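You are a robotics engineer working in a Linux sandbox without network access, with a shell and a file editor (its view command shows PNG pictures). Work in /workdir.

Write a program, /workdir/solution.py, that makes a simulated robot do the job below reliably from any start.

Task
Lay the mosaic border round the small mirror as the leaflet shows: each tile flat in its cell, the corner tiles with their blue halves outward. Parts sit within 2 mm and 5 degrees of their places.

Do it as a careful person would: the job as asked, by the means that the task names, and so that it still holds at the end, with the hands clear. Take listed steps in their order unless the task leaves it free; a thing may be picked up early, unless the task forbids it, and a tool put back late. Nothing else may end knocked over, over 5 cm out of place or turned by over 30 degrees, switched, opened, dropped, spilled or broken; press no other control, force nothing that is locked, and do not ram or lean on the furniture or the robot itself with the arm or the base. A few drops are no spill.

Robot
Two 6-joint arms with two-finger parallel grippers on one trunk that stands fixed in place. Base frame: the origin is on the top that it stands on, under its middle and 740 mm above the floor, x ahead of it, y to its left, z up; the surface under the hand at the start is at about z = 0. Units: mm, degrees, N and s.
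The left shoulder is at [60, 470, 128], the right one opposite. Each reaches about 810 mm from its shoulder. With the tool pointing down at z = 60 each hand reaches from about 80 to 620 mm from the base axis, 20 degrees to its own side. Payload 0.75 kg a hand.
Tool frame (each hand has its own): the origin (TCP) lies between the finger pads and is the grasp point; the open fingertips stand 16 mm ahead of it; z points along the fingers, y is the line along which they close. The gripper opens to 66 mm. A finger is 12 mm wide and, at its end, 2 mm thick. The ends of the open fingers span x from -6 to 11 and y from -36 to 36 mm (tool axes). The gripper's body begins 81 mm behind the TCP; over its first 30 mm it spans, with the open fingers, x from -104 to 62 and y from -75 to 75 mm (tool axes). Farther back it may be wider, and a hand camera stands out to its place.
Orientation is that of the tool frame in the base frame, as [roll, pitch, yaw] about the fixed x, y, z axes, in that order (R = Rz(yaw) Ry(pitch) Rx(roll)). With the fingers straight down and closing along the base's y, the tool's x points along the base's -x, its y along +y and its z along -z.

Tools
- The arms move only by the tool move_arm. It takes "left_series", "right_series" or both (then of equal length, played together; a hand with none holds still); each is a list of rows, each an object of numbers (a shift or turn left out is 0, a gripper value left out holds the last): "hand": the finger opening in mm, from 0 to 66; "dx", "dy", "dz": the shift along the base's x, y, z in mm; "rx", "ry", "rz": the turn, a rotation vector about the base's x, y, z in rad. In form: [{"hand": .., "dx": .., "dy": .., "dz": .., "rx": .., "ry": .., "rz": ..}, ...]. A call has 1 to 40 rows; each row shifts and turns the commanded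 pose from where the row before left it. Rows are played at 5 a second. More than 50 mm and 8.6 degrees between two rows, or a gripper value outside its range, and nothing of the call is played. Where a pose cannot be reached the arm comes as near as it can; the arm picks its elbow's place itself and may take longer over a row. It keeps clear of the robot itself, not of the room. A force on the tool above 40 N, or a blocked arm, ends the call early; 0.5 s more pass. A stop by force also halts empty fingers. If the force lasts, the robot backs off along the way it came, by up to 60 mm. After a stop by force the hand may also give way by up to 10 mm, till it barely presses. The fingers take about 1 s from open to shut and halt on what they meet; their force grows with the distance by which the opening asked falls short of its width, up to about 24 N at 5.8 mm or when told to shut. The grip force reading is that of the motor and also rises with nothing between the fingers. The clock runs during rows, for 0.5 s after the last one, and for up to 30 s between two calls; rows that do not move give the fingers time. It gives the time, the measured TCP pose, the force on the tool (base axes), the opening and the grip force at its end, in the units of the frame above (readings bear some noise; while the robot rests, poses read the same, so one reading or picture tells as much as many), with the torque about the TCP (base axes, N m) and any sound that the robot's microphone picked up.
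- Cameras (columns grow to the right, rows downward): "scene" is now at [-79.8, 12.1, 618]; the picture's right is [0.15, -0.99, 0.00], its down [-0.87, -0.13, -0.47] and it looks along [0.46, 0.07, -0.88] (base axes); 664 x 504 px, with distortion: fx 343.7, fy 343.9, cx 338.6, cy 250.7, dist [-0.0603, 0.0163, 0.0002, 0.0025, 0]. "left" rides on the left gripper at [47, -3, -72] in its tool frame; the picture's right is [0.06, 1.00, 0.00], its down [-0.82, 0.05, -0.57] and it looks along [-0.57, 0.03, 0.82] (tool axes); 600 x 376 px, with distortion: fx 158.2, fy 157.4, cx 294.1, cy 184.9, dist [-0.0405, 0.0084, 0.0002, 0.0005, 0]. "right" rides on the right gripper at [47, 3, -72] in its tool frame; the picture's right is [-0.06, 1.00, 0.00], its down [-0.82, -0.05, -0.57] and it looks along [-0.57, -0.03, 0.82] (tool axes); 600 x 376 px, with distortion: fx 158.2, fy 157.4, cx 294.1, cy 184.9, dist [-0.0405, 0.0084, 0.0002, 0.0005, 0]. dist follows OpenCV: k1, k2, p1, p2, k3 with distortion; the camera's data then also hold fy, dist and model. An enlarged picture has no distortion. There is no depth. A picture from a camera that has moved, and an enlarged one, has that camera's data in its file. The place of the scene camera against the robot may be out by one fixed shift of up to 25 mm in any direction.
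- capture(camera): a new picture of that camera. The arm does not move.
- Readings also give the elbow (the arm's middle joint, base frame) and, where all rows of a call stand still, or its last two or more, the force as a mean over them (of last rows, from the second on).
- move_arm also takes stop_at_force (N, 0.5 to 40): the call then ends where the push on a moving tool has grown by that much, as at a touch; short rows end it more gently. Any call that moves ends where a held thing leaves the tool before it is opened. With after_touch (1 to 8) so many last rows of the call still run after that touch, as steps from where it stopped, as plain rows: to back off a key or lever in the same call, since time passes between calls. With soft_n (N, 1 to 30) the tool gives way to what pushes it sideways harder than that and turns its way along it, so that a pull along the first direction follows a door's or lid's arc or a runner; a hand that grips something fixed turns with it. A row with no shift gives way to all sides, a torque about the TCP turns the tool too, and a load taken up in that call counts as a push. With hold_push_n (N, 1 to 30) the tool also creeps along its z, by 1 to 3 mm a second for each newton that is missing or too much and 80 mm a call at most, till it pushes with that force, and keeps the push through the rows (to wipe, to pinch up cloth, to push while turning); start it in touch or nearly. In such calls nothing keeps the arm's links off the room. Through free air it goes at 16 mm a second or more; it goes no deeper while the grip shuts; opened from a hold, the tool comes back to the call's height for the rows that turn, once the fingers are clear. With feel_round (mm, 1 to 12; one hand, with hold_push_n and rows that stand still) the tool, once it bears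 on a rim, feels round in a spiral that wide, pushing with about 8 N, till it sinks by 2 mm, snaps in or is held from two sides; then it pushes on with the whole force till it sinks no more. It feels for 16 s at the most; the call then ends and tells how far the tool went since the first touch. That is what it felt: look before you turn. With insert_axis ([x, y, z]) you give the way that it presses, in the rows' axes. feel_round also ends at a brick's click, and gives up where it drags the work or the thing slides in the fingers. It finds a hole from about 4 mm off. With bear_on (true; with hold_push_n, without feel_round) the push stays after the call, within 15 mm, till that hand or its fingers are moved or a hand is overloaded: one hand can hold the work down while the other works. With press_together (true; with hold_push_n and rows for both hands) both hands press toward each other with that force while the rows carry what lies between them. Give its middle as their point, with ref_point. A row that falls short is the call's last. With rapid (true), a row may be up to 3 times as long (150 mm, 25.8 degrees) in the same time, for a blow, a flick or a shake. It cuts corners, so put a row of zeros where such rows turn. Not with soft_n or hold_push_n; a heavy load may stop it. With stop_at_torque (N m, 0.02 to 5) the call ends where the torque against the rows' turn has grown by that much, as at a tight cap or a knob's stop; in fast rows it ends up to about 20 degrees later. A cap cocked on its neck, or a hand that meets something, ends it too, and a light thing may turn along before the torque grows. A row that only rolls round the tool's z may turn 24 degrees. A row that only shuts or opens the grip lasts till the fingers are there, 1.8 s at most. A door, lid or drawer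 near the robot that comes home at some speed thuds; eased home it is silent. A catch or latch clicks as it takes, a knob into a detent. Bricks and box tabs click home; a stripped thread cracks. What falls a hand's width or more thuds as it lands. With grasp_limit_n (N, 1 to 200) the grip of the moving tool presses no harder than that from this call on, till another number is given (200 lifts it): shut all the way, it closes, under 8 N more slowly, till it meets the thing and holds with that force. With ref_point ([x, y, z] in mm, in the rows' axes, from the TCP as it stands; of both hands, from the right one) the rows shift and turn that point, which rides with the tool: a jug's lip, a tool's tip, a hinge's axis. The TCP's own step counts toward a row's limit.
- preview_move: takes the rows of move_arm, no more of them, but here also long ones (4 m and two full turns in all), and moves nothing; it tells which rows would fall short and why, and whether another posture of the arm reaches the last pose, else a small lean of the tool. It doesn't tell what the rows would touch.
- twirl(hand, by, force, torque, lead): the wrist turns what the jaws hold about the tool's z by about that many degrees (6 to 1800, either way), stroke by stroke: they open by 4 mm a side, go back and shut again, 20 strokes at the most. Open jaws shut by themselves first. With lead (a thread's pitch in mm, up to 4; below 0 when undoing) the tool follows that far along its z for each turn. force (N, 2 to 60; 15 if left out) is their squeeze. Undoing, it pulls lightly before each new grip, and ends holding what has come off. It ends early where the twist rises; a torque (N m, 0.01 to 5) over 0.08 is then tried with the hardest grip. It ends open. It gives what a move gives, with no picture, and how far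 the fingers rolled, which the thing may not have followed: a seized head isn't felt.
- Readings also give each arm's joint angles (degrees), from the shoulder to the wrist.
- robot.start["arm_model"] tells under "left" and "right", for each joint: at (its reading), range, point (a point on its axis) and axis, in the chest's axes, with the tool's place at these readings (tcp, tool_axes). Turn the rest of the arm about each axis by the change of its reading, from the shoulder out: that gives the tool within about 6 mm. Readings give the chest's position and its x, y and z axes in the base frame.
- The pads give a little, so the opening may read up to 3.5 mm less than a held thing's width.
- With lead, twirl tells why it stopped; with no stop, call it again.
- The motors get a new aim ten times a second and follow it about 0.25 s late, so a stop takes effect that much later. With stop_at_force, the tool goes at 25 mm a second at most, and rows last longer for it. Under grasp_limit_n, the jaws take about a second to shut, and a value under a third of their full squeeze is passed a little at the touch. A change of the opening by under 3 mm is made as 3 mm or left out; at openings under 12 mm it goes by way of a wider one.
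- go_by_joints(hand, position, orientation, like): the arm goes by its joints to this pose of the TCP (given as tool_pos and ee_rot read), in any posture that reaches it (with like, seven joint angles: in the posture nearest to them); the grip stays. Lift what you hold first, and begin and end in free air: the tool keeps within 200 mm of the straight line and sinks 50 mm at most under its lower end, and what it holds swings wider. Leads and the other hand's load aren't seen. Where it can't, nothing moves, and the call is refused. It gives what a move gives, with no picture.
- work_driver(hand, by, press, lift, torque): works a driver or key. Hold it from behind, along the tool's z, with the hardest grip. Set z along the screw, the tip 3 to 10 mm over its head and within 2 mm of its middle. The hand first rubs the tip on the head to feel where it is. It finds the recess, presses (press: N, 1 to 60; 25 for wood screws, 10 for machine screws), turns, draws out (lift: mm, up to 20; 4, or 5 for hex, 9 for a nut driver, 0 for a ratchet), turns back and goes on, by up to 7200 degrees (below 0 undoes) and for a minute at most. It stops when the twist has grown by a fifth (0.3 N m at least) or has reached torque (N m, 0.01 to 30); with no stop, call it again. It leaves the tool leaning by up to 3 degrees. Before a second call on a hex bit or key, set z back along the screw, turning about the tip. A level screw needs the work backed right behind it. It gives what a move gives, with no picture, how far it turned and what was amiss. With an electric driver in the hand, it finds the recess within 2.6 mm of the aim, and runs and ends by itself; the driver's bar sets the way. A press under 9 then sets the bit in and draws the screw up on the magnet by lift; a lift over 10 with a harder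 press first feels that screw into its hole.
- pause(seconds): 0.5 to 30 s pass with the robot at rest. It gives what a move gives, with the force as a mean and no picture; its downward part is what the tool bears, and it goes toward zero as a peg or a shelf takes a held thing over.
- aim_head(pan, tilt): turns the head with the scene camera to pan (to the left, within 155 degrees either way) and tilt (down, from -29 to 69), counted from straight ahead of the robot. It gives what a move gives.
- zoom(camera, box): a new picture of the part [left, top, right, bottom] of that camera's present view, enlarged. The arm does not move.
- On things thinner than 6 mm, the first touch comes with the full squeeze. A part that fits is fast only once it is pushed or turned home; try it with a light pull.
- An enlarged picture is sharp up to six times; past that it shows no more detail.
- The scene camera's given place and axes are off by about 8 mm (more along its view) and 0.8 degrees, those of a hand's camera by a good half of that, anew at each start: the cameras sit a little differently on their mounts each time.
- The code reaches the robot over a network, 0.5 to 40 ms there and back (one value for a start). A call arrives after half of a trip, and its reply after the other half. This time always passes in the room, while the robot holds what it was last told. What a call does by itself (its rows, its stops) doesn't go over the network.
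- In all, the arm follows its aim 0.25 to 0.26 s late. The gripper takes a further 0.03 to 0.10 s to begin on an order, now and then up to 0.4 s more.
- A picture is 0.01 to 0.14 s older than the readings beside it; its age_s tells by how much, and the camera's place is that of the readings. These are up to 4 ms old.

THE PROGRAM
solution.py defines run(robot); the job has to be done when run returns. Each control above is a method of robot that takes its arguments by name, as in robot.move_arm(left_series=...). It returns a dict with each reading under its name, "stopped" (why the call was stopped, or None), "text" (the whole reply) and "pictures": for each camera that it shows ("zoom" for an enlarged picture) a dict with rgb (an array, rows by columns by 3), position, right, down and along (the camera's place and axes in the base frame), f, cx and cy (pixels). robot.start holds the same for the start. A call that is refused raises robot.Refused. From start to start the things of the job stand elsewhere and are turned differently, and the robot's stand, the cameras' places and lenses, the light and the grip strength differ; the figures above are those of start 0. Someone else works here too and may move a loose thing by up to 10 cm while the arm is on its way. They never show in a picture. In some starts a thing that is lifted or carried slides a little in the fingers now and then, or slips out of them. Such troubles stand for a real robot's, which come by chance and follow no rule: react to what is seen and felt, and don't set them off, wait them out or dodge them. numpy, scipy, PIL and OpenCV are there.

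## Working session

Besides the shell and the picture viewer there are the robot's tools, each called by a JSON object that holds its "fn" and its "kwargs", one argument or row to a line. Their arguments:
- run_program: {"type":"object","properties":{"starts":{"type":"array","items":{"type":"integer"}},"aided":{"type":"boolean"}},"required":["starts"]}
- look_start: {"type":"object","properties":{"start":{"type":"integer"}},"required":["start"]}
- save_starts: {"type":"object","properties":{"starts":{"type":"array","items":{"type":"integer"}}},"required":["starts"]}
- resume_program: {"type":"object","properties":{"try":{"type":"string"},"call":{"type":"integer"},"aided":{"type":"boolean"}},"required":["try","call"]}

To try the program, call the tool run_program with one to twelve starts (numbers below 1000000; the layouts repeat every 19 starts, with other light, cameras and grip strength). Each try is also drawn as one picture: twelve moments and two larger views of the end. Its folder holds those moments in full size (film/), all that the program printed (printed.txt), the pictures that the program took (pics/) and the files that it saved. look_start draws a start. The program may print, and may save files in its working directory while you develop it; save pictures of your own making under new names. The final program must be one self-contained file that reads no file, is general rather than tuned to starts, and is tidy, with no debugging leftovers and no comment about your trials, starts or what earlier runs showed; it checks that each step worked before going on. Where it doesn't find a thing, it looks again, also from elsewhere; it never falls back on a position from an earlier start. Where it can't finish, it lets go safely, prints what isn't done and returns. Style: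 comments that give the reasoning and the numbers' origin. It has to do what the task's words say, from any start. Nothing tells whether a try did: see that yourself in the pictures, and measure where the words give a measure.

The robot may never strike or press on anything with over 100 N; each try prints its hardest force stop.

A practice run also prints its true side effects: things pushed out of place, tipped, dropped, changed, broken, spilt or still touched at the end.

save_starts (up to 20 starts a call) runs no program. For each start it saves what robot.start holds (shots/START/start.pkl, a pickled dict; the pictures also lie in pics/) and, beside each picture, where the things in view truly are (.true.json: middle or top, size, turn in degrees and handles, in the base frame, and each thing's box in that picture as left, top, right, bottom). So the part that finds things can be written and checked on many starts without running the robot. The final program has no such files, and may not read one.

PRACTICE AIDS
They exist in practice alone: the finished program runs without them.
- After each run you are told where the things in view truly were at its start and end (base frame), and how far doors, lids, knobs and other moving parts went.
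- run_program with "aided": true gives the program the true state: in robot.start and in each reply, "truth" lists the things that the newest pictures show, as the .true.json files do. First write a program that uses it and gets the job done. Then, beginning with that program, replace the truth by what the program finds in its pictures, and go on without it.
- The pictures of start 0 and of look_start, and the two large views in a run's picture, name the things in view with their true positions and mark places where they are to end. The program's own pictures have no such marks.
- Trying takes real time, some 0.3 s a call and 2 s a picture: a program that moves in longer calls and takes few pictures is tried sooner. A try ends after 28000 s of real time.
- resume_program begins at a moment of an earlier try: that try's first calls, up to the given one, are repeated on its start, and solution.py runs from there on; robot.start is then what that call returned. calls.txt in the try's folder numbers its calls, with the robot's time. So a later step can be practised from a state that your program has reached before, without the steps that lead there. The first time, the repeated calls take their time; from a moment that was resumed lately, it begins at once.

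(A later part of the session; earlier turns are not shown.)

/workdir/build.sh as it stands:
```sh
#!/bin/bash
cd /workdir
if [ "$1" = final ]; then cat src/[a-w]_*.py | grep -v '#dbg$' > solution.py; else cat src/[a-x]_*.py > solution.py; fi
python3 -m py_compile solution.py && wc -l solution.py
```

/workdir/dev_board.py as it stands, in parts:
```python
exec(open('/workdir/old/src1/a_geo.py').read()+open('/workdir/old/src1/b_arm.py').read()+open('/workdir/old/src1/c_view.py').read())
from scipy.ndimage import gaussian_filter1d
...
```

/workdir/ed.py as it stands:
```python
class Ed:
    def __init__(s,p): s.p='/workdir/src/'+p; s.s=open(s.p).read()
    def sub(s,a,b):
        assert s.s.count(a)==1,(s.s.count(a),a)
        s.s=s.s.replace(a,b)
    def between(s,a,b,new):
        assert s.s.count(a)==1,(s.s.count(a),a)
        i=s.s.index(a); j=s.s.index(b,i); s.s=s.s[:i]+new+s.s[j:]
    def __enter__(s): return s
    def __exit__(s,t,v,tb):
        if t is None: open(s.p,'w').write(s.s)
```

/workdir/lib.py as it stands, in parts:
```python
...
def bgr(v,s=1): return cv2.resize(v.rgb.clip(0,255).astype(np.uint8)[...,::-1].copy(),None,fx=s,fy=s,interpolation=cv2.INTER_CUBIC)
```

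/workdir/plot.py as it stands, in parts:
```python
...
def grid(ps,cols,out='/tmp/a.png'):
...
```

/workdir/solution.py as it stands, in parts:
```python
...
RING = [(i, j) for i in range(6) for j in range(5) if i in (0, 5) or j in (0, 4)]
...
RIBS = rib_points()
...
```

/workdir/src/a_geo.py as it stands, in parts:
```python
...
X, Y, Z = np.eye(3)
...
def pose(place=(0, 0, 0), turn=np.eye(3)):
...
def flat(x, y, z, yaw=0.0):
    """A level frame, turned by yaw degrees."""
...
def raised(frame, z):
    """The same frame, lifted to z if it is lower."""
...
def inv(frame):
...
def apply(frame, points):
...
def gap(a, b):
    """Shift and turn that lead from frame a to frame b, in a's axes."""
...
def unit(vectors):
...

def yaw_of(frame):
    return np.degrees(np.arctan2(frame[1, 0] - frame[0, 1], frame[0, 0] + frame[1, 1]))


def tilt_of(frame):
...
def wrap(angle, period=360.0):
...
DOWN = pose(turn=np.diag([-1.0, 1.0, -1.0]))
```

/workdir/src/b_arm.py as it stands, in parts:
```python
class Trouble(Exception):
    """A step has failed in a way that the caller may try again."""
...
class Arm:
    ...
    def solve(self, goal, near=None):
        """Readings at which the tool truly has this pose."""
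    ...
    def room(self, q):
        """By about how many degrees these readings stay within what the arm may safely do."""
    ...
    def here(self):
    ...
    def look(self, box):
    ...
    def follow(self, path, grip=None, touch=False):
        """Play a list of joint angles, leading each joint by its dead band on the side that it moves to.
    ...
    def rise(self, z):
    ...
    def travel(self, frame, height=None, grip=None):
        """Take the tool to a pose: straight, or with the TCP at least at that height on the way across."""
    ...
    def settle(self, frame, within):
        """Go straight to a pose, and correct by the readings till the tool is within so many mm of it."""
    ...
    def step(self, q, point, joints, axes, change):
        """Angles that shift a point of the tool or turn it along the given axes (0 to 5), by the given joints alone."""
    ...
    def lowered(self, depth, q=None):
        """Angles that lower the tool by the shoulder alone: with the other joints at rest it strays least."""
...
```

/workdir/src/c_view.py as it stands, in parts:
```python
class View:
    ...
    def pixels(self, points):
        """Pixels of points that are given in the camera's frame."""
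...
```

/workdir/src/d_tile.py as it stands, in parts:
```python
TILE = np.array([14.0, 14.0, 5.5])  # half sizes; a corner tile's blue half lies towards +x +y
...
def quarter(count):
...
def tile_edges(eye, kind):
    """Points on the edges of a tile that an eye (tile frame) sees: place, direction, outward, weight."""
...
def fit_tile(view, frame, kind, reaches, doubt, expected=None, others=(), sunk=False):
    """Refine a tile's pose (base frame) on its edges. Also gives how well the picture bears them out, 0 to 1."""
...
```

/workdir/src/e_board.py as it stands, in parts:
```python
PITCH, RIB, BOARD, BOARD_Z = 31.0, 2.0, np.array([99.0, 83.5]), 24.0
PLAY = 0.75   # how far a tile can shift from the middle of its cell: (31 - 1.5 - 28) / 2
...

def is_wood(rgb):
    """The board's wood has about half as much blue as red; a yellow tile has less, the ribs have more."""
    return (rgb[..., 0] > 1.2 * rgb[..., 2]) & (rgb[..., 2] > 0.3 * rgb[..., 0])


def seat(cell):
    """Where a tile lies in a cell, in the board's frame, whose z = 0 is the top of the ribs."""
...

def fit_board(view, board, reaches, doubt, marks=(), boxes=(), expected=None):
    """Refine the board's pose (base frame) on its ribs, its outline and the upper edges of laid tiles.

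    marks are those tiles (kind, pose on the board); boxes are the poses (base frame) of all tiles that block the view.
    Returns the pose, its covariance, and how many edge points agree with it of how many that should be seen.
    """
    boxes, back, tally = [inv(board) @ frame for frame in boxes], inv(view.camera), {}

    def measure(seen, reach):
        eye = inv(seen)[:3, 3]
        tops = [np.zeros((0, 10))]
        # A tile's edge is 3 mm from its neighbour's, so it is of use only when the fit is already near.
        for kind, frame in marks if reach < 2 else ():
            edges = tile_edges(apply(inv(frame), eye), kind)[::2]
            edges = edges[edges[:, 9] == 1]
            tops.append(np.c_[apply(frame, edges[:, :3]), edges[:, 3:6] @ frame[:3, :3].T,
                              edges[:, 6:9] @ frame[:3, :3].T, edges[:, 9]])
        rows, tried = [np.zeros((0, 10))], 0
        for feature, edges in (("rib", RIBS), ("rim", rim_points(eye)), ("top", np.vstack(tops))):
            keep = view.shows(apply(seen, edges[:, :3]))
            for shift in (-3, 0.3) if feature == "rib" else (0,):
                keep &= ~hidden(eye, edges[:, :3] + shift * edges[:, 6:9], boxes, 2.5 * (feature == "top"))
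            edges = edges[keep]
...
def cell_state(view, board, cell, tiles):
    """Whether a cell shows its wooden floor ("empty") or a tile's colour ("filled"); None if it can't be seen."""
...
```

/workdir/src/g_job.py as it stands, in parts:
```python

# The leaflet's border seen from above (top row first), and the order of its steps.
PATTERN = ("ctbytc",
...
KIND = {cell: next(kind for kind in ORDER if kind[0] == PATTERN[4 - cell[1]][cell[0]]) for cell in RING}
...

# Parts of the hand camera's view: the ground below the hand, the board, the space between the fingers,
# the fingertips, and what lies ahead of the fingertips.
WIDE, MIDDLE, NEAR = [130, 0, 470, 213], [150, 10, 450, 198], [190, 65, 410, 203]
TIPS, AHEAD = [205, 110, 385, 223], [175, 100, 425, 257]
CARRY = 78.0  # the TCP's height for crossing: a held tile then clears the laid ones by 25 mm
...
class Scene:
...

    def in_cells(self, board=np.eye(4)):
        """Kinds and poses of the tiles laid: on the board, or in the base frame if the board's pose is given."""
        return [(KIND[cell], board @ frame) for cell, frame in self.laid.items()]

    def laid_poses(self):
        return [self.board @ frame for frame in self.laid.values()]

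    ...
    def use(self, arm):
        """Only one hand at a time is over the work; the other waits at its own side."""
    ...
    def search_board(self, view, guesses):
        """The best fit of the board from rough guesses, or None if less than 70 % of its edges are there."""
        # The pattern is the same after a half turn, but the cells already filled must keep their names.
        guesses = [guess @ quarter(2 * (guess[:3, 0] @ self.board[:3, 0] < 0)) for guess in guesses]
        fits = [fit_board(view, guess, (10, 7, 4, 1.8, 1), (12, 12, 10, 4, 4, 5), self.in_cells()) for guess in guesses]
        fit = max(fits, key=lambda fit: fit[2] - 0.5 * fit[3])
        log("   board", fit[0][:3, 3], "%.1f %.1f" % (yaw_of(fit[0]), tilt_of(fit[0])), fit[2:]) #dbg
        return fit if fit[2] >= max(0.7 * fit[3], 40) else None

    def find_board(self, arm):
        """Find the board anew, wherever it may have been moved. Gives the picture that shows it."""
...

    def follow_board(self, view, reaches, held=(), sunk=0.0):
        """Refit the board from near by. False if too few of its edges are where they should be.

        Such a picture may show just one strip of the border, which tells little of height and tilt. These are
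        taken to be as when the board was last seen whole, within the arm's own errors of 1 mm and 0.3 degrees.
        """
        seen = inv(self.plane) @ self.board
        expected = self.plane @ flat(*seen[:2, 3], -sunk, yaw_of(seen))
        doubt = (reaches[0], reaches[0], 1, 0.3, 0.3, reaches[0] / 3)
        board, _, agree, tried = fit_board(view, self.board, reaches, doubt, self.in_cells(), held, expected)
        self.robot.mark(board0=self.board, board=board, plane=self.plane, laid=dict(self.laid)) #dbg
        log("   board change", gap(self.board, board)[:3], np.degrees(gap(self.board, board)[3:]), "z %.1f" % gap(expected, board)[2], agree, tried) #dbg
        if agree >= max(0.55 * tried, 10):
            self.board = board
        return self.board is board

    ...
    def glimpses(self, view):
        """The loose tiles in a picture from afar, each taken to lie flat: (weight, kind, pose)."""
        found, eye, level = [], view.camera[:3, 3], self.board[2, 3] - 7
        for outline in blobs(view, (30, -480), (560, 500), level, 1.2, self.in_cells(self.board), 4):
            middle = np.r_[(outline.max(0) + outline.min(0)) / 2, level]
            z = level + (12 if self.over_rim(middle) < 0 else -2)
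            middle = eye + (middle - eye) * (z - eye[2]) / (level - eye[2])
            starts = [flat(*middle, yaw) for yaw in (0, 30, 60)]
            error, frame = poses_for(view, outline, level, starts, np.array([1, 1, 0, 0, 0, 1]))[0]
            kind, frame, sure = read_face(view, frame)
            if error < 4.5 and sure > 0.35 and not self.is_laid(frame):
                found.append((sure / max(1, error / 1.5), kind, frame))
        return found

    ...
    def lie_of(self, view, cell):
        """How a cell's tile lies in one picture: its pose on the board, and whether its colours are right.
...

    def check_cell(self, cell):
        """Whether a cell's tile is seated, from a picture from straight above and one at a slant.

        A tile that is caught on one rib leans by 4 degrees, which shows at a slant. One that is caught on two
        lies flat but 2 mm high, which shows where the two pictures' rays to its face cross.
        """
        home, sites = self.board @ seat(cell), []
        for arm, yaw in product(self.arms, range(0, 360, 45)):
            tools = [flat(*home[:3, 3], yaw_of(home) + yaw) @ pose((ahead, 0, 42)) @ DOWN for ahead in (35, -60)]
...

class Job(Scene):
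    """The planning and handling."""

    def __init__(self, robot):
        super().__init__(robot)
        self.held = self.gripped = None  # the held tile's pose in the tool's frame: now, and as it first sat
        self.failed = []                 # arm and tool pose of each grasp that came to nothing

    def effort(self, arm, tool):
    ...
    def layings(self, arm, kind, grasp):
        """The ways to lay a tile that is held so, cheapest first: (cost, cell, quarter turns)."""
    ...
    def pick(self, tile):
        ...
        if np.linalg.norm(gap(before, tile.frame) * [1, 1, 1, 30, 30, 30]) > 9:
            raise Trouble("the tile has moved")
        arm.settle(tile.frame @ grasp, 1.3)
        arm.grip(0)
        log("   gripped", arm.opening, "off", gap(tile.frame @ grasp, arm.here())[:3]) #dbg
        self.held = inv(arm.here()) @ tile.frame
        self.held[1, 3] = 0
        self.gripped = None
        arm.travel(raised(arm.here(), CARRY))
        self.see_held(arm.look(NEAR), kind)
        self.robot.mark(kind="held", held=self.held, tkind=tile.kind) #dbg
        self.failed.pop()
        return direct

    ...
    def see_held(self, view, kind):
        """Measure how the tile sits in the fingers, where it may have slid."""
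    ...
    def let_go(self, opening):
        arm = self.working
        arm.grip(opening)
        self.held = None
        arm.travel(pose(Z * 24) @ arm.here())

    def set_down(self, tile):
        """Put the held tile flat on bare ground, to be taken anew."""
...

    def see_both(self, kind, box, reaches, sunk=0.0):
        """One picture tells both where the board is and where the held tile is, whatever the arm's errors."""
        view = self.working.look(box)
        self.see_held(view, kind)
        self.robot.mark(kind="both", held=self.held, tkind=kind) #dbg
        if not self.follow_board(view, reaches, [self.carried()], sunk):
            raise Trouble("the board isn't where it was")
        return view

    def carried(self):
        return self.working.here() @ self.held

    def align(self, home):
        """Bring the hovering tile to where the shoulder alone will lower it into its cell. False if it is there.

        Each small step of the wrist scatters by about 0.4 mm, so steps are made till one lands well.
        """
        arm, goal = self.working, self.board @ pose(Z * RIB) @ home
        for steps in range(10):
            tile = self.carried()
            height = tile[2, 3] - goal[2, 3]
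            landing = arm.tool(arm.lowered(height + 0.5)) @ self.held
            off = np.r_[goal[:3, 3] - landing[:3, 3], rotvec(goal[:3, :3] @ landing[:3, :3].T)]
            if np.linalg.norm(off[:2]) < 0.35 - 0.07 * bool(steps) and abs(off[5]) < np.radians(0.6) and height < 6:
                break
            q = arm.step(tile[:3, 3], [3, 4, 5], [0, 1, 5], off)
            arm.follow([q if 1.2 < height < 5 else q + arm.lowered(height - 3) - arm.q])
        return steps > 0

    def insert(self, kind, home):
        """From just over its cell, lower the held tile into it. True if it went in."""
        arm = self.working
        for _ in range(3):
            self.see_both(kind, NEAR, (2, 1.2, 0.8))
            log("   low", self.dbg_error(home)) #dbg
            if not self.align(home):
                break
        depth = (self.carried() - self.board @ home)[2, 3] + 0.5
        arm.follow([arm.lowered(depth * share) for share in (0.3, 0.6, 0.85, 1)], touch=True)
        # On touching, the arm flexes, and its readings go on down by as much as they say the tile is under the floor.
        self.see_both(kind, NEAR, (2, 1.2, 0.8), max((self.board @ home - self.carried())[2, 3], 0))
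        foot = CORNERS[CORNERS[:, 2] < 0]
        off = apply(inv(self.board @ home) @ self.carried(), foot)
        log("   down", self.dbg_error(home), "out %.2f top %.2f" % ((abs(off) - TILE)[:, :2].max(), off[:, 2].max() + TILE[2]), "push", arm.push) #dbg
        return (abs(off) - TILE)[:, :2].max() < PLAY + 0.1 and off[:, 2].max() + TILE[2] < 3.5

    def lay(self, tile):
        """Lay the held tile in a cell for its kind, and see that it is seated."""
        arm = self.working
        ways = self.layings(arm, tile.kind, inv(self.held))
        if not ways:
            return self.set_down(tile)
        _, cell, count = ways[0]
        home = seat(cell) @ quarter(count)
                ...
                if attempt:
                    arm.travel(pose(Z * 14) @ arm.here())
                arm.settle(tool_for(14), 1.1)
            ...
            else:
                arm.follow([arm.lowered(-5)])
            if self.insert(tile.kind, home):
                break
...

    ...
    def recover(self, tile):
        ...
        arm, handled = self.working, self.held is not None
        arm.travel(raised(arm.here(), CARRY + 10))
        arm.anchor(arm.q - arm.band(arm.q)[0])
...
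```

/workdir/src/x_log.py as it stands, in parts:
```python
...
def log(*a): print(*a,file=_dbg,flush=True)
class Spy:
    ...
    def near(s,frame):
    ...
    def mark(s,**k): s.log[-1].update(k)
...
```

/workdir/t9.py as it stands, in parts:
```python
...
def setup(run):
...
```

```bash
cd /workdir && python3 - <<'E'
from ed import Ed
with Ed('g_job.py') as e:
    i=e.s.index("# The leaflet's border seen"); j=e.s.index("# Parts of the hand camera's view")
    block=e.s[i:j]; e.s=e.s[:i]+e.s[j:]
with Ed('e_board.py') as e:
    e.sub('\n\ndef is_wood(rgb):','\n'+block.rstrip('\n')+'\n\n\ndef is_wood(rgb):')
    e.between('def fit_board(','    def measure(seen, reach):','''def fit_board(view, board, reaches, doubt, laid=None, marks=None, held=(), expected=None):
    """Refine the board's pose (base frame) on its ribs, its outline and the upper edges of laid tiles.

    laid maps cells to their tiles' poses on the board; of these, marks serve as landmarks (all, if it is None).
    Returns the pose, its covariance, and how many edge points agree with it of how many that should be seen.
    """
    laid, back, tally = laid or {}, inv(view.camera), {}

''')
    e.between('        tops = [np.zeros((0, 10))]','            edges = edges[edges[:, 9] == 1]','''        boxes = list(laid.values()) + [inv(view.camera @ seen) @ frame for frame in held]
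        tops = [np.zeros((0, 10))]
        # A tile's edge is 3 mm from its neighbour's, so it is of use only when the fit is already near.
        for cell in () if reach >= 2 else laid if marks is None else marks:
            frame = laid[cell]
            edges = tile_edges(apply(inv(frame), eye), KIND[cell])[::2]
''')
with Ed('g_job.py') as e:
    e.between('    def in_cells(','    def laid_poses','''    def laid_tiles(self):
        """Kinds and poses (base frame) of the tiles laid."""
        return [(KIND[cell], self.board @ frame) for cell, frame in self.laid.items()]

''')
    e.s=e.s.replace('self.in_cells(self.board)','self.laid_tiles()')
    e.sub('(12, 12, 10, 4, 4, 5), self.in_cells())','(12, 12, 10, 4, 4, 5), self.laid)')
    e.sub('def follow_board(self, view, reaches, held=(), sunk=0.0):','def follow_board(self, view, reaches, marks=None, held=(), sunk=0.0):')
    e.sub('doubt, self.in_cells(), held, expected)','doubt, self.laid, marks, held, expected)')
    e.sub('''        if agree >= max(0.55 * tried, 10):
            self.board = board''','''        # A board that overhangs the mat may rock over its edge; it is then several mm higher or lower.
        if agree >= max(0.6 * tried, 10) and abs(gap(expected, board)[2]) < 3.5:
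            self.board = board''')
    e.sub('arm.travel(raised(arm.here(), CARRY))','arm.rise(CARRY)')
    e.sub('arm.travel(raised(arm.here(), CARRY + 10))','arm.rise(CARRY + 10)')
    e.sub('arm.travel(pose(Z * 24) @ arm.here())','arm.rise(arm.here()[2, 3] + 24)')
    e.sub('arm.travel(pose(Z * 14) @ arm.here())','arm.rise(arm.here()[2, 3] + 14)')
    e.sub('arm.step(tile[:3, 3], [3, 4, 5]','arm.step(arm.q, tile[:3, 3], [3, 4, 5]')
    e.between('    def check_cell(','class Job(','''    def view_cell(self, cell, ahead, box, used):
        """A picture of a cell, with the hand so far past it, from a side not yet used; None if there is none."""
        home, sites = self.board @ seat(cell), []
        for arm, yaw in product(self.arms, range(0, 360, 45)):
            facing = flat(*home[:3, 3], yaw_of(home) + yaw)
            tool = facing @ pose((ahead, 0, 42)) @ DOWN
            q = arm.solve(tool)
            if arm.room(q) > 1 and (yaw, ahead) not in used:
                # From over the board, the camera sees the most of it.
                cost = np.linalg.norm((apply(facing, X * -60) - self.board[:3, 3])[:2]) / 50
                sites.append((cost + (abs(q[5] - arm.q[5]) / 90 if arm is self.working else 4), yaw, arm, tool))
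        if not sites:
            return None
        _, yaw, arm, tool = min(sites, key=lambda site: site[0])
        used.add((yaw, ahead))
        self.use(arm)
        arm.travel(tool, tool[2, 3] if arm.pose[2, 3] < 120 else 130, 66)
        view = arm.look(box)
        self.robot.mark(kind="laid", cell=cell) #dbg
        return view

    def check_cell(self, cell):
        """Whether a cell's tile is seated, from a picture from straight above and one at a slant.

        A tile that is caught on one rib leans by 4 degrees, which shows at a slant. One that is caught on two
        lies flat but 2 mm high, which shows where the two pictures' rays to its face cross.
        """
        used, doubts = set(), 0
        for _ in range(4):
            looks = []
            for ahead, box in ((35, MIDDLE), (-60, AHEAD)):
                view = self.view_cell(cell, ahead, box, used)
                if view is None or not self.follow_board(view, (4, 2, 1, 0.8)):
                    used.clear()
                    self.find_board(self.working)
                    break
                looks.append((apply(inv(self.board), view.camera[:3, 3]), self.lie_of(view, cell)))
            if len(looks) < 2:
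                continue
            if all(lie for _, lie in looks):
                (above, right), (aslant, also_right) = (lie for _, lie in looks)
                off = meeting([(eye, apply(lie[0], Z * TILE[2])) for eye, lie in looks]) - apply(seat(cell), Z * TILE[2])
                log("   check", cell, off, "yaw %.1f tilt %.1f" % (wrap(yaw_of(above), 90), tilt_of(aslant)), right, also_right, self.robot.near(self.board @ above)) #dbg
                if (right or also_right) and tilt_of(aslant) < 2.2 and off[2] < 1.1 and abs(off[:2]).max() < 1.6:
                    self.laid[cell] = seat(cell) @ flat(*np.clip(off[:2], -PLAY, PLAY), 0, yaw_of(above))
                    return True
            doubts += 1
            if doubts == 2:
                break
        return False


''')
    e.between('    def see_both(','    def carried','''    def see_both(self, kind, box, reaches, marks=None, sunk=0.0):
        """One picture tells both where the board is and where the held tile is, whatever the arm's errors."""
        view = self.working.look(box)
        self.see_held(view, kind)
        self.robot.mark(kind="both", held=self.held, tkind=kind) #dbg
        if not self.follow_board(view, reaches, marks, [self.carried()], sunk):
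            raise Trouble("the board isn't where it was")
        return view

''')
    e.sub('def insert(self, kind, home):','def insert(self, kind, home, marks):')
    e.sub('self.see_both(kind, NEAR, (2, 1.2, 0.8))','self.see_both(kind, NEAR, (2, 1.2, 0.8), marks)')
    e.sub('self.see_both(kind, NEAR, (2, 1.2, 0.8), max(','self.see_both(kind, NEAR, (2, 1.2, 0.8), marks, max(')
    e.between('    def lay(self, tile):','            else:\n                arm.follow([arm.lowered(-5)])','''    def over(self, home, height):
        """The tool's pose that has the held tile's foot so high over the ribs of its cell."""
        return self.board @ pose(Z * (RIB + height)) @ home @ inv(self.held)

    def approach(self, kind, cell, home):
        """Look into a cell, and return the laid tiles that can serve as landmarks once the held one hides it.

        These may have shifted in their cells, so they are measured anew against this cell's ribs.
        """
        arm, tool = self.working, self.over(home, 19)
        # 31 mm past the cell, an upright hand has its camera right over the rib between cell and neighbour.
        sites = [pose(unit(tool[:3, 0] * (1, 1, 0)) * -past) @ tool for past in (31 - 35 * tool[2, 0], 18, 9)]
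        arm.travel(next((site for site in sites if arm.room(arm.solve(site)) > 0), tool), CARRY)
        view = self.see_both(kind, MIDDLE, (6, 3, 1.5, 0.8))
        if cell_state(view, self.board, cell, self.laid_poses() + [self.carried()]) == "filled":
            raise Trouble("something lies in the cell")
        marks = []
        for other, frame in self.laid.items():
            if np.linalg.norm((frame - home)[:2, 3]) < 70:
                boxes = [self.board @ box for box in self.laid.values() if box is not frame] + [self.carried()]
                seen, borne, score = fit_tile(view, self.board @ frame, KIND[other], (1.8, 1, 0.6),
                                              (1, 1, 0.01, 0.01, 0.01, 2), others=boxes, sunk=True)
                seen = inv(self.board) @ seen
                log("   mark", other, (seen - seat(other))[:2, 3], "was", (frame - seat(other))[:2, 3], "%.2f %.1f" % (borne, score)) #dbg
                if borne > 0.7 and score > 9:
                    self.laid[other] = seat(other) @ flat(*np.clip((seen - seat(other))[:2, 3], -1, 1), 0, yaw_of(seen))
                    marks.append(other)
        return marks or None

    def lay(self, tile):
        """Lay the held tile in a cell for its kind, and see that it is seated."""
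        arm = self.working
        ways = self.layings(arm, tile.kind, inv(self.held))
        if not ways:
            return self.set_down(tile)
        _, cell, count = ways[0]
        home = seat(cell) @ quarter(count)
        log("  lay", cell, count) #dbg
        for attempt in range(9):
            # The wrist's small steps tilt the tile little by little, and it may slide: so start afresh now and then.
            if attempt % 3 == 0 or tilt_of(inv(self.board) @ self.carried()) > 2:
                marks = self.approach(tile.kind, cell, home)
                arm.settle(self.over(home, 14), 1.1)
                arm.travel(self.over(home, 3.5))
''')
    e.sub('if self.insert(tile.kind, home):','if self.insert(tile.kind, home, marks):')
with Ed('a_geo.py') as e:
    e.sub('def yaw_of(frame):','''def meeting(rays):
    """The point nearest to some rays, each given by two points."""
    across = [np.cross(np.eye(3), unit(end - start)) for start, end in rays]
    return np.linalg.lstsq(np.vstack(across), np.concatenate([a @ ray[0] for a, ray in zip(across, rays)]), rcond=None)[0]


def yaw_of(frame):''')
E
grep -n "in_cells" src/*.py; ./build.sh; cat > t27.py <<'E'
# offline: neighbours re-measured in recorded 'past' views
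from t9 import *
for run in sys.argv[1:]:
    rb,arms=setup(run);print(run)
    for d in rb.Z:
        if d['kind']!='both' or d['box']!=MIDDLE or len(d['laid'])<10 or 'board0' not in d: continue
        a=arms[d['hand']];v=view(d,a);held=a.tool(v.q)@d['held']
        seen=inv(d['plane'])@d['board0'];ex=d['plane']@flat(*seen[:2,3],0,yaw_of(seen))
        b,sp,ag,tr=fit_board(v,d['board0'],(6,3,1.5,.8),(6,6,1,.3,.3,2),d['laid'],None,[held],ex)
        s=''
        for c,f in d['laid'].items():
            if np.linalg.norm((b@f-held)[:2,3])<85:
                boxes=[b@x for x in d['laid'].values() if x is not f]+[held]
                sn,borne,score=fit_tile(v,b@f,KIND[c],(1.8,1,.6),(1,1,.01,.01,.01,2),others=boxes,sunk=True)
                if score>3:s+=' | %s %s was %s %.2f %.0f'%(c,(inv(b)@sn-seat(c))[:2,3],(f-seat(c))[:2,3],borne,score)
        print(d['n'],'vs old',gap(d['board'],b)[:3],ag,tr,np.sqrt(np.diag(sp))[:2],s)
E
python3 t27.py 016_start5 016_start10 | cut -c1-230
```

```text
1549 solution.py
016_start5
494 vs old [ 0.   -0.09 -0.52] 49 50 [0.04 0.11] 
533 vs old [-0.05  0.02  0.07] 44 44 [0.09 0.03]  | (5, 4) [-1.03 -0.12] was [-0.29 -0.2 ] 1.00 6
605 vs old [ 0.16 -0.02 -0.13] 40 40 [0.14 0.05]  | (5, 0) [0.25 0.63] was [0.34 0.52] 0.99 8 | (1, 0) [0.21 0.04] was [0.49 0.06] 0.98 3 | (2, 0) [ 0.22 -0.2 ] was [ 0.39 -0.18] 0.79 16
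643 vs old [ 0.09 -0.04  0.25] 55 59 [0.12 0.04]  | (0, 4) [ 0.5  -0.46] was [ 0.39 -0.46] 0.99 6 | (4, 4) [-0.08 -0.21] was [-0.3  -0.14] 0.93 13 | (1, 4) [ 0.33 -0.24] was [ 0.24 -0.24] 0.99 6 | (3, 4) [-0.39 -0.1 ] was [-0.2  -
692 vs old [ 0.07 -0.02  0.33] 48 48 [0.14 0.04]  | (4, 4) [-0.56 -0.28] was [-0.3  -0.14] 0.92 9 | (3, 4) [-0.39 -0.12] was [-0.2  -0.18] 0.90 19
723 vs old [0.02 0.01 0.32] 45 45 [0.14 0.04]  | (4, 4) [-0.75 -0.29] was [-0.3  -0.14] 0.93 9 | (3, 4) [-0.25 -0.1 ] was [-0.2  -0.18] 0.88 19
750 vs old [ 0.13 -0.05  0.65] 48 48 [0.04 0.16]  | (0, 0) [ 0.66 -0.5 ] was [ 0.6  -0.53] 0.87 12 | (0, 1) [-0.63 -0.23] was [-0.6  -0.24] 0.93 20
796 vs old [-0.34  0.    1.33] 40 40 [0.04 0.12]  | (5, 4) [-0.24 -1.03] was [-0.29 -0.2 ] 0.99 7
849 vs old [-0.06  0.01  0.33] 45 45 [0.04 0.17]  | (5, 4) [-0.09 -0.09] was [-0.29 -0.2 ] 0.95 6 | (5, 0) [0.35 0.83] was [0.34 0.52] 0.97 5 | (4, 4) [ 0.46 -0.28] was [-0.3  -0.14] 0.91 4 | (5, 3) [ 0.56 -0.34] was [ 0.44 -0.34]
871 vs old [-0.   -0.11  0.17] 37 37 [0.06 0.19]  | (5, 3) [ 0.84 -0.7 ] was [ 0.44 -0.34] 0.95 4 | (3, 0) [ 0.56 -0.32] was [0.65 0.04] 0.46 5 | (5, 2) [-0.14  0.44] was [-0.05  0.36] 0.98 22
935 vs old [ 0.   -0.36  0.29] 36 37 [0.07 0.2 ]  | (5, 3) [ 0.76 -0.47] was [ 0.44 -0.34] 0.96 5 | (3, 0) [ 0.58 -0.02] was [0.65 0.04] 0.47 5 | (5, 2) [-0.13  0.62] was [-0.05  0.36] 0.99 22
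997 vs old [0.12 0.03 0.8 ] 40 43 [0.06 0.2 ]  | (1, 4) [ 0.14 -0.69] was [ 0.24 -0.24] 0.48 4 | (0, 1) [-0.64 -0.53] was [-0.6  -0.24] 0.91 9 | (2, 4) [-0.29 -0.43] was [-0.22  0.16] 0.64 9 | (0, 2) [-0.39 -0.01] was [-0.37 -0.2 
016_start10
794 vs old [-0.01 -0.14 -0.36] 46 50 [0.03 0.06]  | (1, 0) [ 0.16 -0.7 ] was [ 0.22 -0.51] 0.59 6 | (2, 0) [ 0.25 -0.26] was [ 0.5 -0.2] 0.69 11
837 vs old [ 0.06 -0.14 -0.13] 46 46 [0.03 0.08]  | (4, 4) [-0.29 -0.01] was [-0.26 -0.06] 0.46 4 | (3, 4) [-0.21  0.27] was [-0.29  0.3 ] 0.51 6
872 vs old [-0.07  0.2   0.31] 40 42 [0.19 0.05]  | (5, 0) [-0.7   0.65] was [-0.53  0.56] 0.97 10 | (1, 0) [ 0.2  -0.35] was [ 0.22 -0.51] 0.77 3 | (2, 0) [ 0.35 -0.29] was [ 0.5 -0.2] 0.86 18
903 vs old [0.28 0.1  0.2 ] 45 45 [0.17 0.05]  | (5, 0) [-0.66  0.72] was [-0.53  0.56] 0.99 10 | (1, 0) [ 0.06 -1.04] was [ 0.22 -0.51] 0.97 4 | (2, 0) [-0.01  0.03] was [ 0.5 -0.2] 0.80 16
943 vs old [0.67 0.34 1.13] 36 45 [0.19 0.06]  | (5, 0) [1.9  1.23] was [-0.53  0.56] 0.81 7 | (1, 0) [ 0.46 -0.86] was [ 0.22 -0.51] 0.91 4 | (2, 0) [0.09 0.09] was [ 0.5 -0.2] 0.78 16
1038 vs old [0.97 0.38 2.61] 32 43 [0.19 0.05]  | (5, 0) [1.65 1.15] was [-0.53  0.56] 0.75 9 | (2, 0) [0.17 0.17] was [ 0.5 -0.2] 0.74 14
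1167 vs old [1.32 0.6  3.02] 40 44 [0.21 0.06]  | (5, 0) [-0.09  1.92] was [-0.53  0.56] 0.88 7 | (4, 0) [-0.12  1.07] was [-0.21 -0.16] 0.93 6 | (1, 0) [ 1.26 -1.26] was [ 0.22 -0.51] 0.92 3 | (2, 0) [0.39 0.04] was [ 0.5 -0.2] 0
1260 vs old [0.92 0.15 2.03] 37 46 [0.16 0.04]  | (5, 0) [1.01 1.49] was [-0.53  0.56] 0.76 6 | (1, 0) [ 0.95 -0.62] was [ 0.22 -0.51] 0.96 5 | (2, 0) [ 0.17 -0.09] was [ 0.5 -0.2] 0.66 11
1298 vs old [1.22 0.5  3.03] 42 46 [0.18 0.05]  | (5, 0) [0.1  1.73] was [-0.53  0.56] 0.82 7 | (4, 0) [ 0.08 -0.15] was [-0.21 -0.16] 0.99 6 | (2, 0) [ 0.51 -0.23] was [ 0.5 -0.2] 0.65 11
1386 vs old [0.89 0.67 2.75] 38 47 [0.18 0.06]  | (5, 0) [0.65 1.73] was [-0.53  0.56] 0.78 6 | (1, 0) [ 1.17 -1.03] was [ 0.22 -0.51] 0.93 4 | (2, 0) [ 0.41 -0.09] was [ 0.5 -0.2] 0.72 13
1419 vs old [-0.51 -0.44  0.3 ] 70 78 [0.04 0.06]  | (0, 4) [-0.35 -0.58] was [-0.59 -0.48] 0.92 17 | (1, 4) [-0.14  0.18] was [-0.21 -0.07] 0.66 11 | (3, 4) [-0.47  0.3 ] was [-0.29  0.3 ] 1.00 6
1457 vs old [-0.1  -0.02 -0.34] 46 47 [0.14 0.04]  | (4, 4) [-0.01 -0.09] was [-0.26 -0.06] 0.86 8 | (3, 4) [-0.27 -0.29] was [-0.29  0.3 ] 0.90 19
1481 vs old [ 0.07 -0.08 -0.33] 59 61 [0.05 0.12]  | (5, 4) [-0.36 -0.23] was [-0.36 -0.45] 0.96 16 | (4, 4) [-0.26 -0.29] was [-0.26 -0.06] 0.97 11 | (5, 3) [-0.55  0.09] was [-0.45 -0.04] 0.98 22
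1538 vs old [0.03 0.02 0.07] 40 44 [0.05 0.23]  | (0, 0) [0.75 0.61] was [0.53 0.51] 0.99 7 | (0, 4) [ 0.13 -0.4 ] was [-0.59 -0.48] 0.97 11 | (0, 1) [0.73 0.52] was [0.67 0.75] 0.98 22
1607 vs old [0.67 1.14 4.8 ] 34 38 [0.04 0.27]  | (0, 4) [1.  0.4] was [-0.59 -0.48] 0.93 12 | (0, 1) [ 1.08 -0.27] was [0.67 0.75] 0.94 15
1658 vs old [0.09 0.   1.06] 44 45 [0.03 0.1 ]  | (0, 0) [0.59 0.99] was [0.53 0.51] 0.92 9
1714 vs old [-0.   -0.08  0.56] 42 43 [0.04 0.13]  | (0, 0) [0.81 0.77] was [0.53 0.51] 0.94 10 | (0, 4) [ 0.38 -0.47] was [-0.59 -0.48] 0.94 5
1773 vs old [ 0.   -0.32  0.29] 46 46 [0.05 0.14]  | (0, 0) [1.19 0.4 ] was [0.53 0.51] 0.98 12 | (0, 4) [-0.   -0.54] was [-0.59 -0.48] 0.97 7
1814 vs old [ 0.05 -0.34  0.27] 44 45 [0.05 0.15]  | (0, 0) [0.98 0.52] was [0.53 0.51] 0.97 10 | (0, 4) [ 0.08 -0.56] was [-0.59 -0.48] 0.97 7
1867 vs old [ 0.01 -0.08  0.62] 43 44 [0.04 0.11]  | (0, 0) [0.74 0.91] was [0.53 0.51] 0.94 8
1915 vs old [-0.02 -0.04  0.36] 46 48 [0.04 0.13]  | (0, 0) [0.79 0.52] was [0.53 0.51] 0.96 10 | (0, 4) [ 0.29 -0.54] was [-0.59 -0.48] 0.97 7 | (1, 4) [ 0.35 -0.62] was [-0.21 -0.07] 0.88 3
1955 vs old [-0.1  -0.58  0.57] 31 34 [0.08 0.2 ]  | (4, 0) [-0.37 -0.27] was [-0.21 -0.16] 0.43 3 | (3, 0) [-0.67 -0.82] was [-0.39 -0.75] 0.56 7 | (5, 2) [0.19 1.14] was [-0.01  0.26] 0.70 10
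2003 vs old [-0.13 -0.08 -0.3 ] 77 80 [0.06 0.07]  | (0, 4) [ 0.15 -0.32] was [-0.59 -0.48] 0.85 21 | (1, 4) [-0.27 -0.41] was [-0.21 -0.07] 0.89 18 | (2, 4) [ 0.05 -0.3 ] was [ 0.58 -0.08] 0.87 17
```

```bash
cd /workdir && cat > t28.py <<'E'
# draw the edge points that fit_board finds: t28.py run:n ... (crop x 170..400, y 0..300)
from t9 import *
import lib
ims=[];s=3
for arg in sys.argv[1:]:
    run,n=arg.split(':');rb,arms=setup(run)
    d=[d for d in rb.Z if d['n']<=int(n)][-1]
    a=arms[d['hand']];v=view(d,a);held=[a.tool(v.q)@d['held']] if 'held' in d else []
    seen=inv(d['plane'])@d['board0'];ex=d['plane']@flat(*seen[:2,3],0,yaw_of(seen))
    got=[];fe=fit_edges
    def spy(frame,measure,*r):
        def m(f,reach):
            rows=measure(f,reach);got[:]=[f,rows];return rows
        return fe(frame,m,*r)
    fit_board.__globals__['fit_edges']=spy
    b,sp,ag,tr=fit_board(v,d['board0'],(6,3,1.5,.8),(6,6,1,.3,.3,2),d['laid'],None,held,ex)
    fit_board.__globals__['fit_edges']=fe
    im=bgr(v,s);f,rows=got
    for p,col in((apply(inv(v.camera)@b,rows[:,:3]),(255,0,255)),(apply(f,rows[:,6:9]),(0,255,0))):
        for q in v.pixels(p): cv2.circle(im,tuple(int(x) for x in ((q+.5)*s-.5)*16),24,col,-1,cv2.LINE_AA,4)
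    print(arg,ag,tr,gap(d['board'],b)[:3])
    ims.append(im[:330*s,170*s:400*s].copy())
grid(ims,len(ims))
E
python3 t28.py 016_start10:903 016_start5:692
```

```text
016_start10:903 45 45 [0.28 0.1  0.2 ]
016_start5:692 48 48 [ 0.07 -0.02  0.33]
```

View /tmp/a.png

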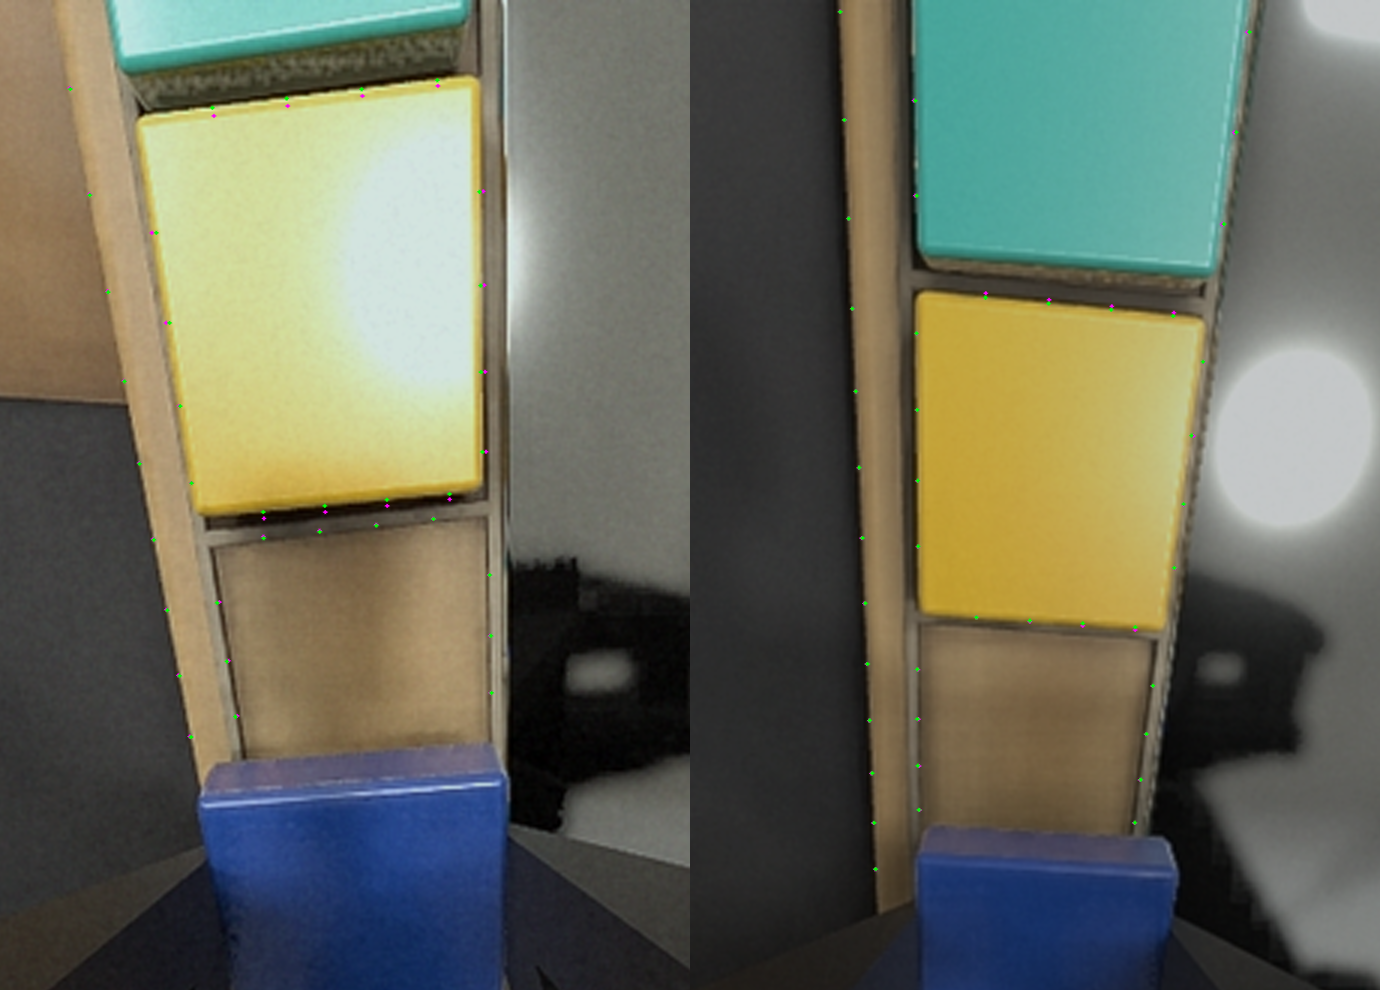

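```bash
cd /workdir && cat > t29.py <<'E'
from t9 import *
for arg in sys.argv[1:]:
    run,n=arg.split(':');rb,arms=setup(run)
    d=[d for d in rb.Z if d['n']<=int(n)][-1]
    a=arms[d['hand']];v=view(d,a);held=a.tool(v.q)@d['held'];b=d['board'];T=inv(v.camera)@b
    h=inv(b)@held;cell=min([c for c in RING if c not in d['laid']],key=lambda c:np.linalg.norm((seat(c)-h)[:2,3]))
    e=RIBS[RING.index(cell)*16:][:16];eye=inv(T)[:3,3]
    k=np.argmax(e[:,6:9]@unit((inv(b)@a.tool(v.q))[:3,0]));e=e[k:k+4]
    off=np.arange(-2,3.1,.25);c=v.across(T,e[:,:3],e[:,3:6],e[:,6:9],off,2.).mean(0)
    print(arg,cell,'slant',(e[0,:3]-eye)@e[0,6:9]/eye[2]);print(off);print(c.T.round().astype(int));sh=c/c[:3].mean(0);print(((sh[:,2]-sh[:,0])*100).round().astype(int));print((c[:,2]/c[:,0]*100).round().astype(int))
E
python3 t29.py 016_start10:903 016_start10:872 016_start5:692 016_start5:750 016_start5:871
```

```text
016_start10:903 (3, 0) slant -0.024622702771022978
[-2.   -1.75 -1.5  -1.25 -1.   -0.75 -0.5  -0.25  0.    0.25  0.5   0.75  1.    1.25  1.5   1.75  2.    2.25  2.5   2.75  3.  ]
[[119 116 112 107  94  79  81  85  85  82  65  37  25  26  35  89 142 164 181 198 206]
 [101  98  96  92  81  68  72  77  78  75  58  29  17  16  21  71 118 135 150 171 182]
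 [ 76  74  72  71  63  53  59  65  66  65  49  22   9   7   4  29  48  42  48  71  89]]
[ -1   0   1   3   3   3  10  15  16  16  10  -3  -9 -13 -25 -38 -59 -86 -92 -75 -59]
[64 64 65 66 67 67 73 77 78 79 75 59 37 26 11 32 34 25 26 36 43]
016_start10:872 (3, 0) slant -0.04034782988376935
[-2.   -1.75 -1.5  -1.25 -1.   -0.75 -0.5  -0.25  0.    0.25  0.5   0.75  1.    1.25  1.5   1.75  2.    2.25  2.5   2.75  3.  ]
[[113 110 108 107 104  89  73  74  76  76  71  54  38  50  99 139 155 168 181 183 181]
 [ 96  94  93  92  90  76  64  67  69  70  65  48  30  38  82 116 127 139 152 154 152]
 [ 72  70  70  71  71  60  50  55  59  60  56  39  19  17  39  48  41  45  58  61  59]]
[  0   0   0   3   6   4   4  11  14  16  15   7  -8 -21 -34 -58 -83 -88 -81 -79 -81]
[64 64 64 66 68 67 68 74 78 79 79 73 50 33 40 34 26 27 32 33 32]
016_start5:692 (2, 4) slant -0.17701183647945906
[-2.   -1.75 -1.5  -1.25 -1.   -0.75 -0.5  -0.25  0.    0.25  0.5   0.75  1.    1.25  1.5   1.75  2.    2.25  2.5   2.75  3.  ]
[[124 122 120 119 118 114  98  84  86  93 108 136 162 180 192 194 193 193 193 193 193]
 [105 103 101 100 101  98  84  73  75  79  90 112 133 148 159 161 160 160 160 160 160]
 [ 78  77  76  75  77  77  65  56  56  52  46  47  50  54  61  62  62  61  62  62  62]]
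[  0   0   0   1   3   6   5   3   3  -8 -29 -50 -69 -78 -78 -78 -78 -78 -78 -78 -78]
[63 63 63 64 65 67 67 66 66 57 43 35 31 30 32 32 32 32 32 32 32]
016_start5:750 (0, 3) slant -0.4643985342596879
[-2.   -1.75 -1.5  -1.25 -1.   -0.75 -0.5  -0.25  0.    0.25  0.5   0.75  1.    1.25  1.5   1.75  2.    2.25  2.5   2.75  3.  ]
[[ 94  84  62  50  47  48  52  56  59  60  61  61  62  63  64  65  65  66  66  66  65]
 [109  98  77  64  59  59  60  61  62  62  62  62  63  63  64  65  65  66  66  65  64]
 [151 141 121 109 103  99  96  93  90  88  87  86  86  87  87  88  88  88  88  88  87]]
[ -8  -2  10  16  16  11   5  -2  -8 -11 -13 -14 -15 -16 -17 -17 -18 -18 -19 -19 -18]
[161 169 195 217 221 205 185 167 154 147 143 141 139 138 137 136 135 134 134 134 134]
016_start5:871 (5, 1) slant -0.04371438119404718
[-2.   -1.75 -1.5  -1.25 -1.   -0.75 -0.5  -0.25  0.    0.25  0.5   0.75  1.    1.25  1.5   1.75  2.    2.25  2.5   2.75  3.  ]
[[71 70 69 67 67 67 66 63 57 52 50 50 49 37 24 20 20 23 46 51 39]
 [58 58 56 55 55 55 55 53 50 47 46 47 45 34 21 17 17 21 48 58 49]
 [42 41 40 39 39 39 40 41 41 41 40 42 41 31 18 14 15 25 60 81 81]]
[  0   0   0  -1  -1   0   3  10  18  24  27  30  30  22  11   6   9  27  80 124 142]
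[ 59  59  59  58  58  59  61  65  72  78  81  83  85  84  78  72  78 108 130 158 211]
```

```bash
cd /workdir && cat > t30.py <<'E'
# laid offset (check) less the estimate at 'down', along the tool's x (toward the camera), by kind
from t9 import *
import re,collections
A=collections.defaultdict(list)
num=lambda s:[float(x) for x in re.findall(r'-?\d+\.?\d*(?:e-?\d+)?',s)]
for run in sys.argv[1:]:
    rb,arms=setup(run)
    downs=[];last=None
    for l in open(f'runs/{run}/dbg.txt'):
        if l.startswith('   down'): last=num(l)
        elif l.startswith('   check') and last: downs.append((last,num(l.split('True')[0].split('False')[0])));last=None
        elif l.startswith('TROUBLE') or 'PERCHED' in l: last=None
    B=[(a,b) for a,b in zip(rb.Z,rb.Z[1:]) if a['kind']=='both' and b['kind']=='laid']
    k=0
    for a,b in B:
        if k>=len(downs) or tuple(downs[k][1][:2])!=b['cell']: continue
        dn,ch=downs[k];k+=1
        arm=arms[a['hand']];v=view(a,arm);t=inv(a['board'])@arm.tool(v.q);x=unit(t[:2,0]);y=np.array([-x[1],x[0]])
        e=np.array(ch[2:4])-dn[:2]
        A[a['tkind']].append((e@x,e@y,dn[2],ch[6]>2.2,a['held'][2,3],np.array(ch[2:4])@x))
for k,v in A.items():
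    v=np.array(v,float);s=v[v[:,3]==0]
    print(k,len(v),'perched',int(v[:,3].sum()),'along %.2f+-%.2f across %.2f+-%.2f down z %.2f+-%.2f held z %.1f+-%.1f final x %.2f+-%.2f'%(s[:,0].mean(),s[:,0].std(),s[:,1].mean(),s[:,1].std(),s[:,2].mean(),s[:,2].std(),s[:,4].mean(),s[:,4].std(),s[:,5].mean(),s[:,5].std()),'perched along',v[v[:,3]==1,0])
E
python3 t30.py 016_start1 016_start5 016_start7 016_start10 016_start12 016_start18
```

```text
corner 24 perched 0 along 0.60+-0.30 across -0.02+-0.25 down z -0.19+-0.90 held z 15.1+-0.8 final x 0.52+-0.13 perched along []
teal 24 perched 0 along 0.37+-0.31 across 0.02+-0.32 down z 0.73+-0.99 held z 15.1+-1.0 final x 0.29+-0.28 perched along []
yellow 22 perched 0 along 0.36+-0.35 across -0.02+-0.24 down z 0.72+-0.83 held z 14.9+-0.9 final x 0.31+-0.27 perched along []
blue 29 perched 13 along 0.31+-0.45 across 0.25+-0.58 down z 0.53+-0.94 held z 14.7+-1.5 final x 0.18+-0.22 perched along [ 0.21  1.44  1.28 -0.16  1.97  1.14  1.09  1.26  1.05  1.99  0.58  1.12  1.03]
white 9 perched 1 along 0.36+-0.40 across 0.12+-0.25 down z 0.12+-0.47 held z 15.1+-0.8 final x 0.45+-0.32 perched along [1.07]
```

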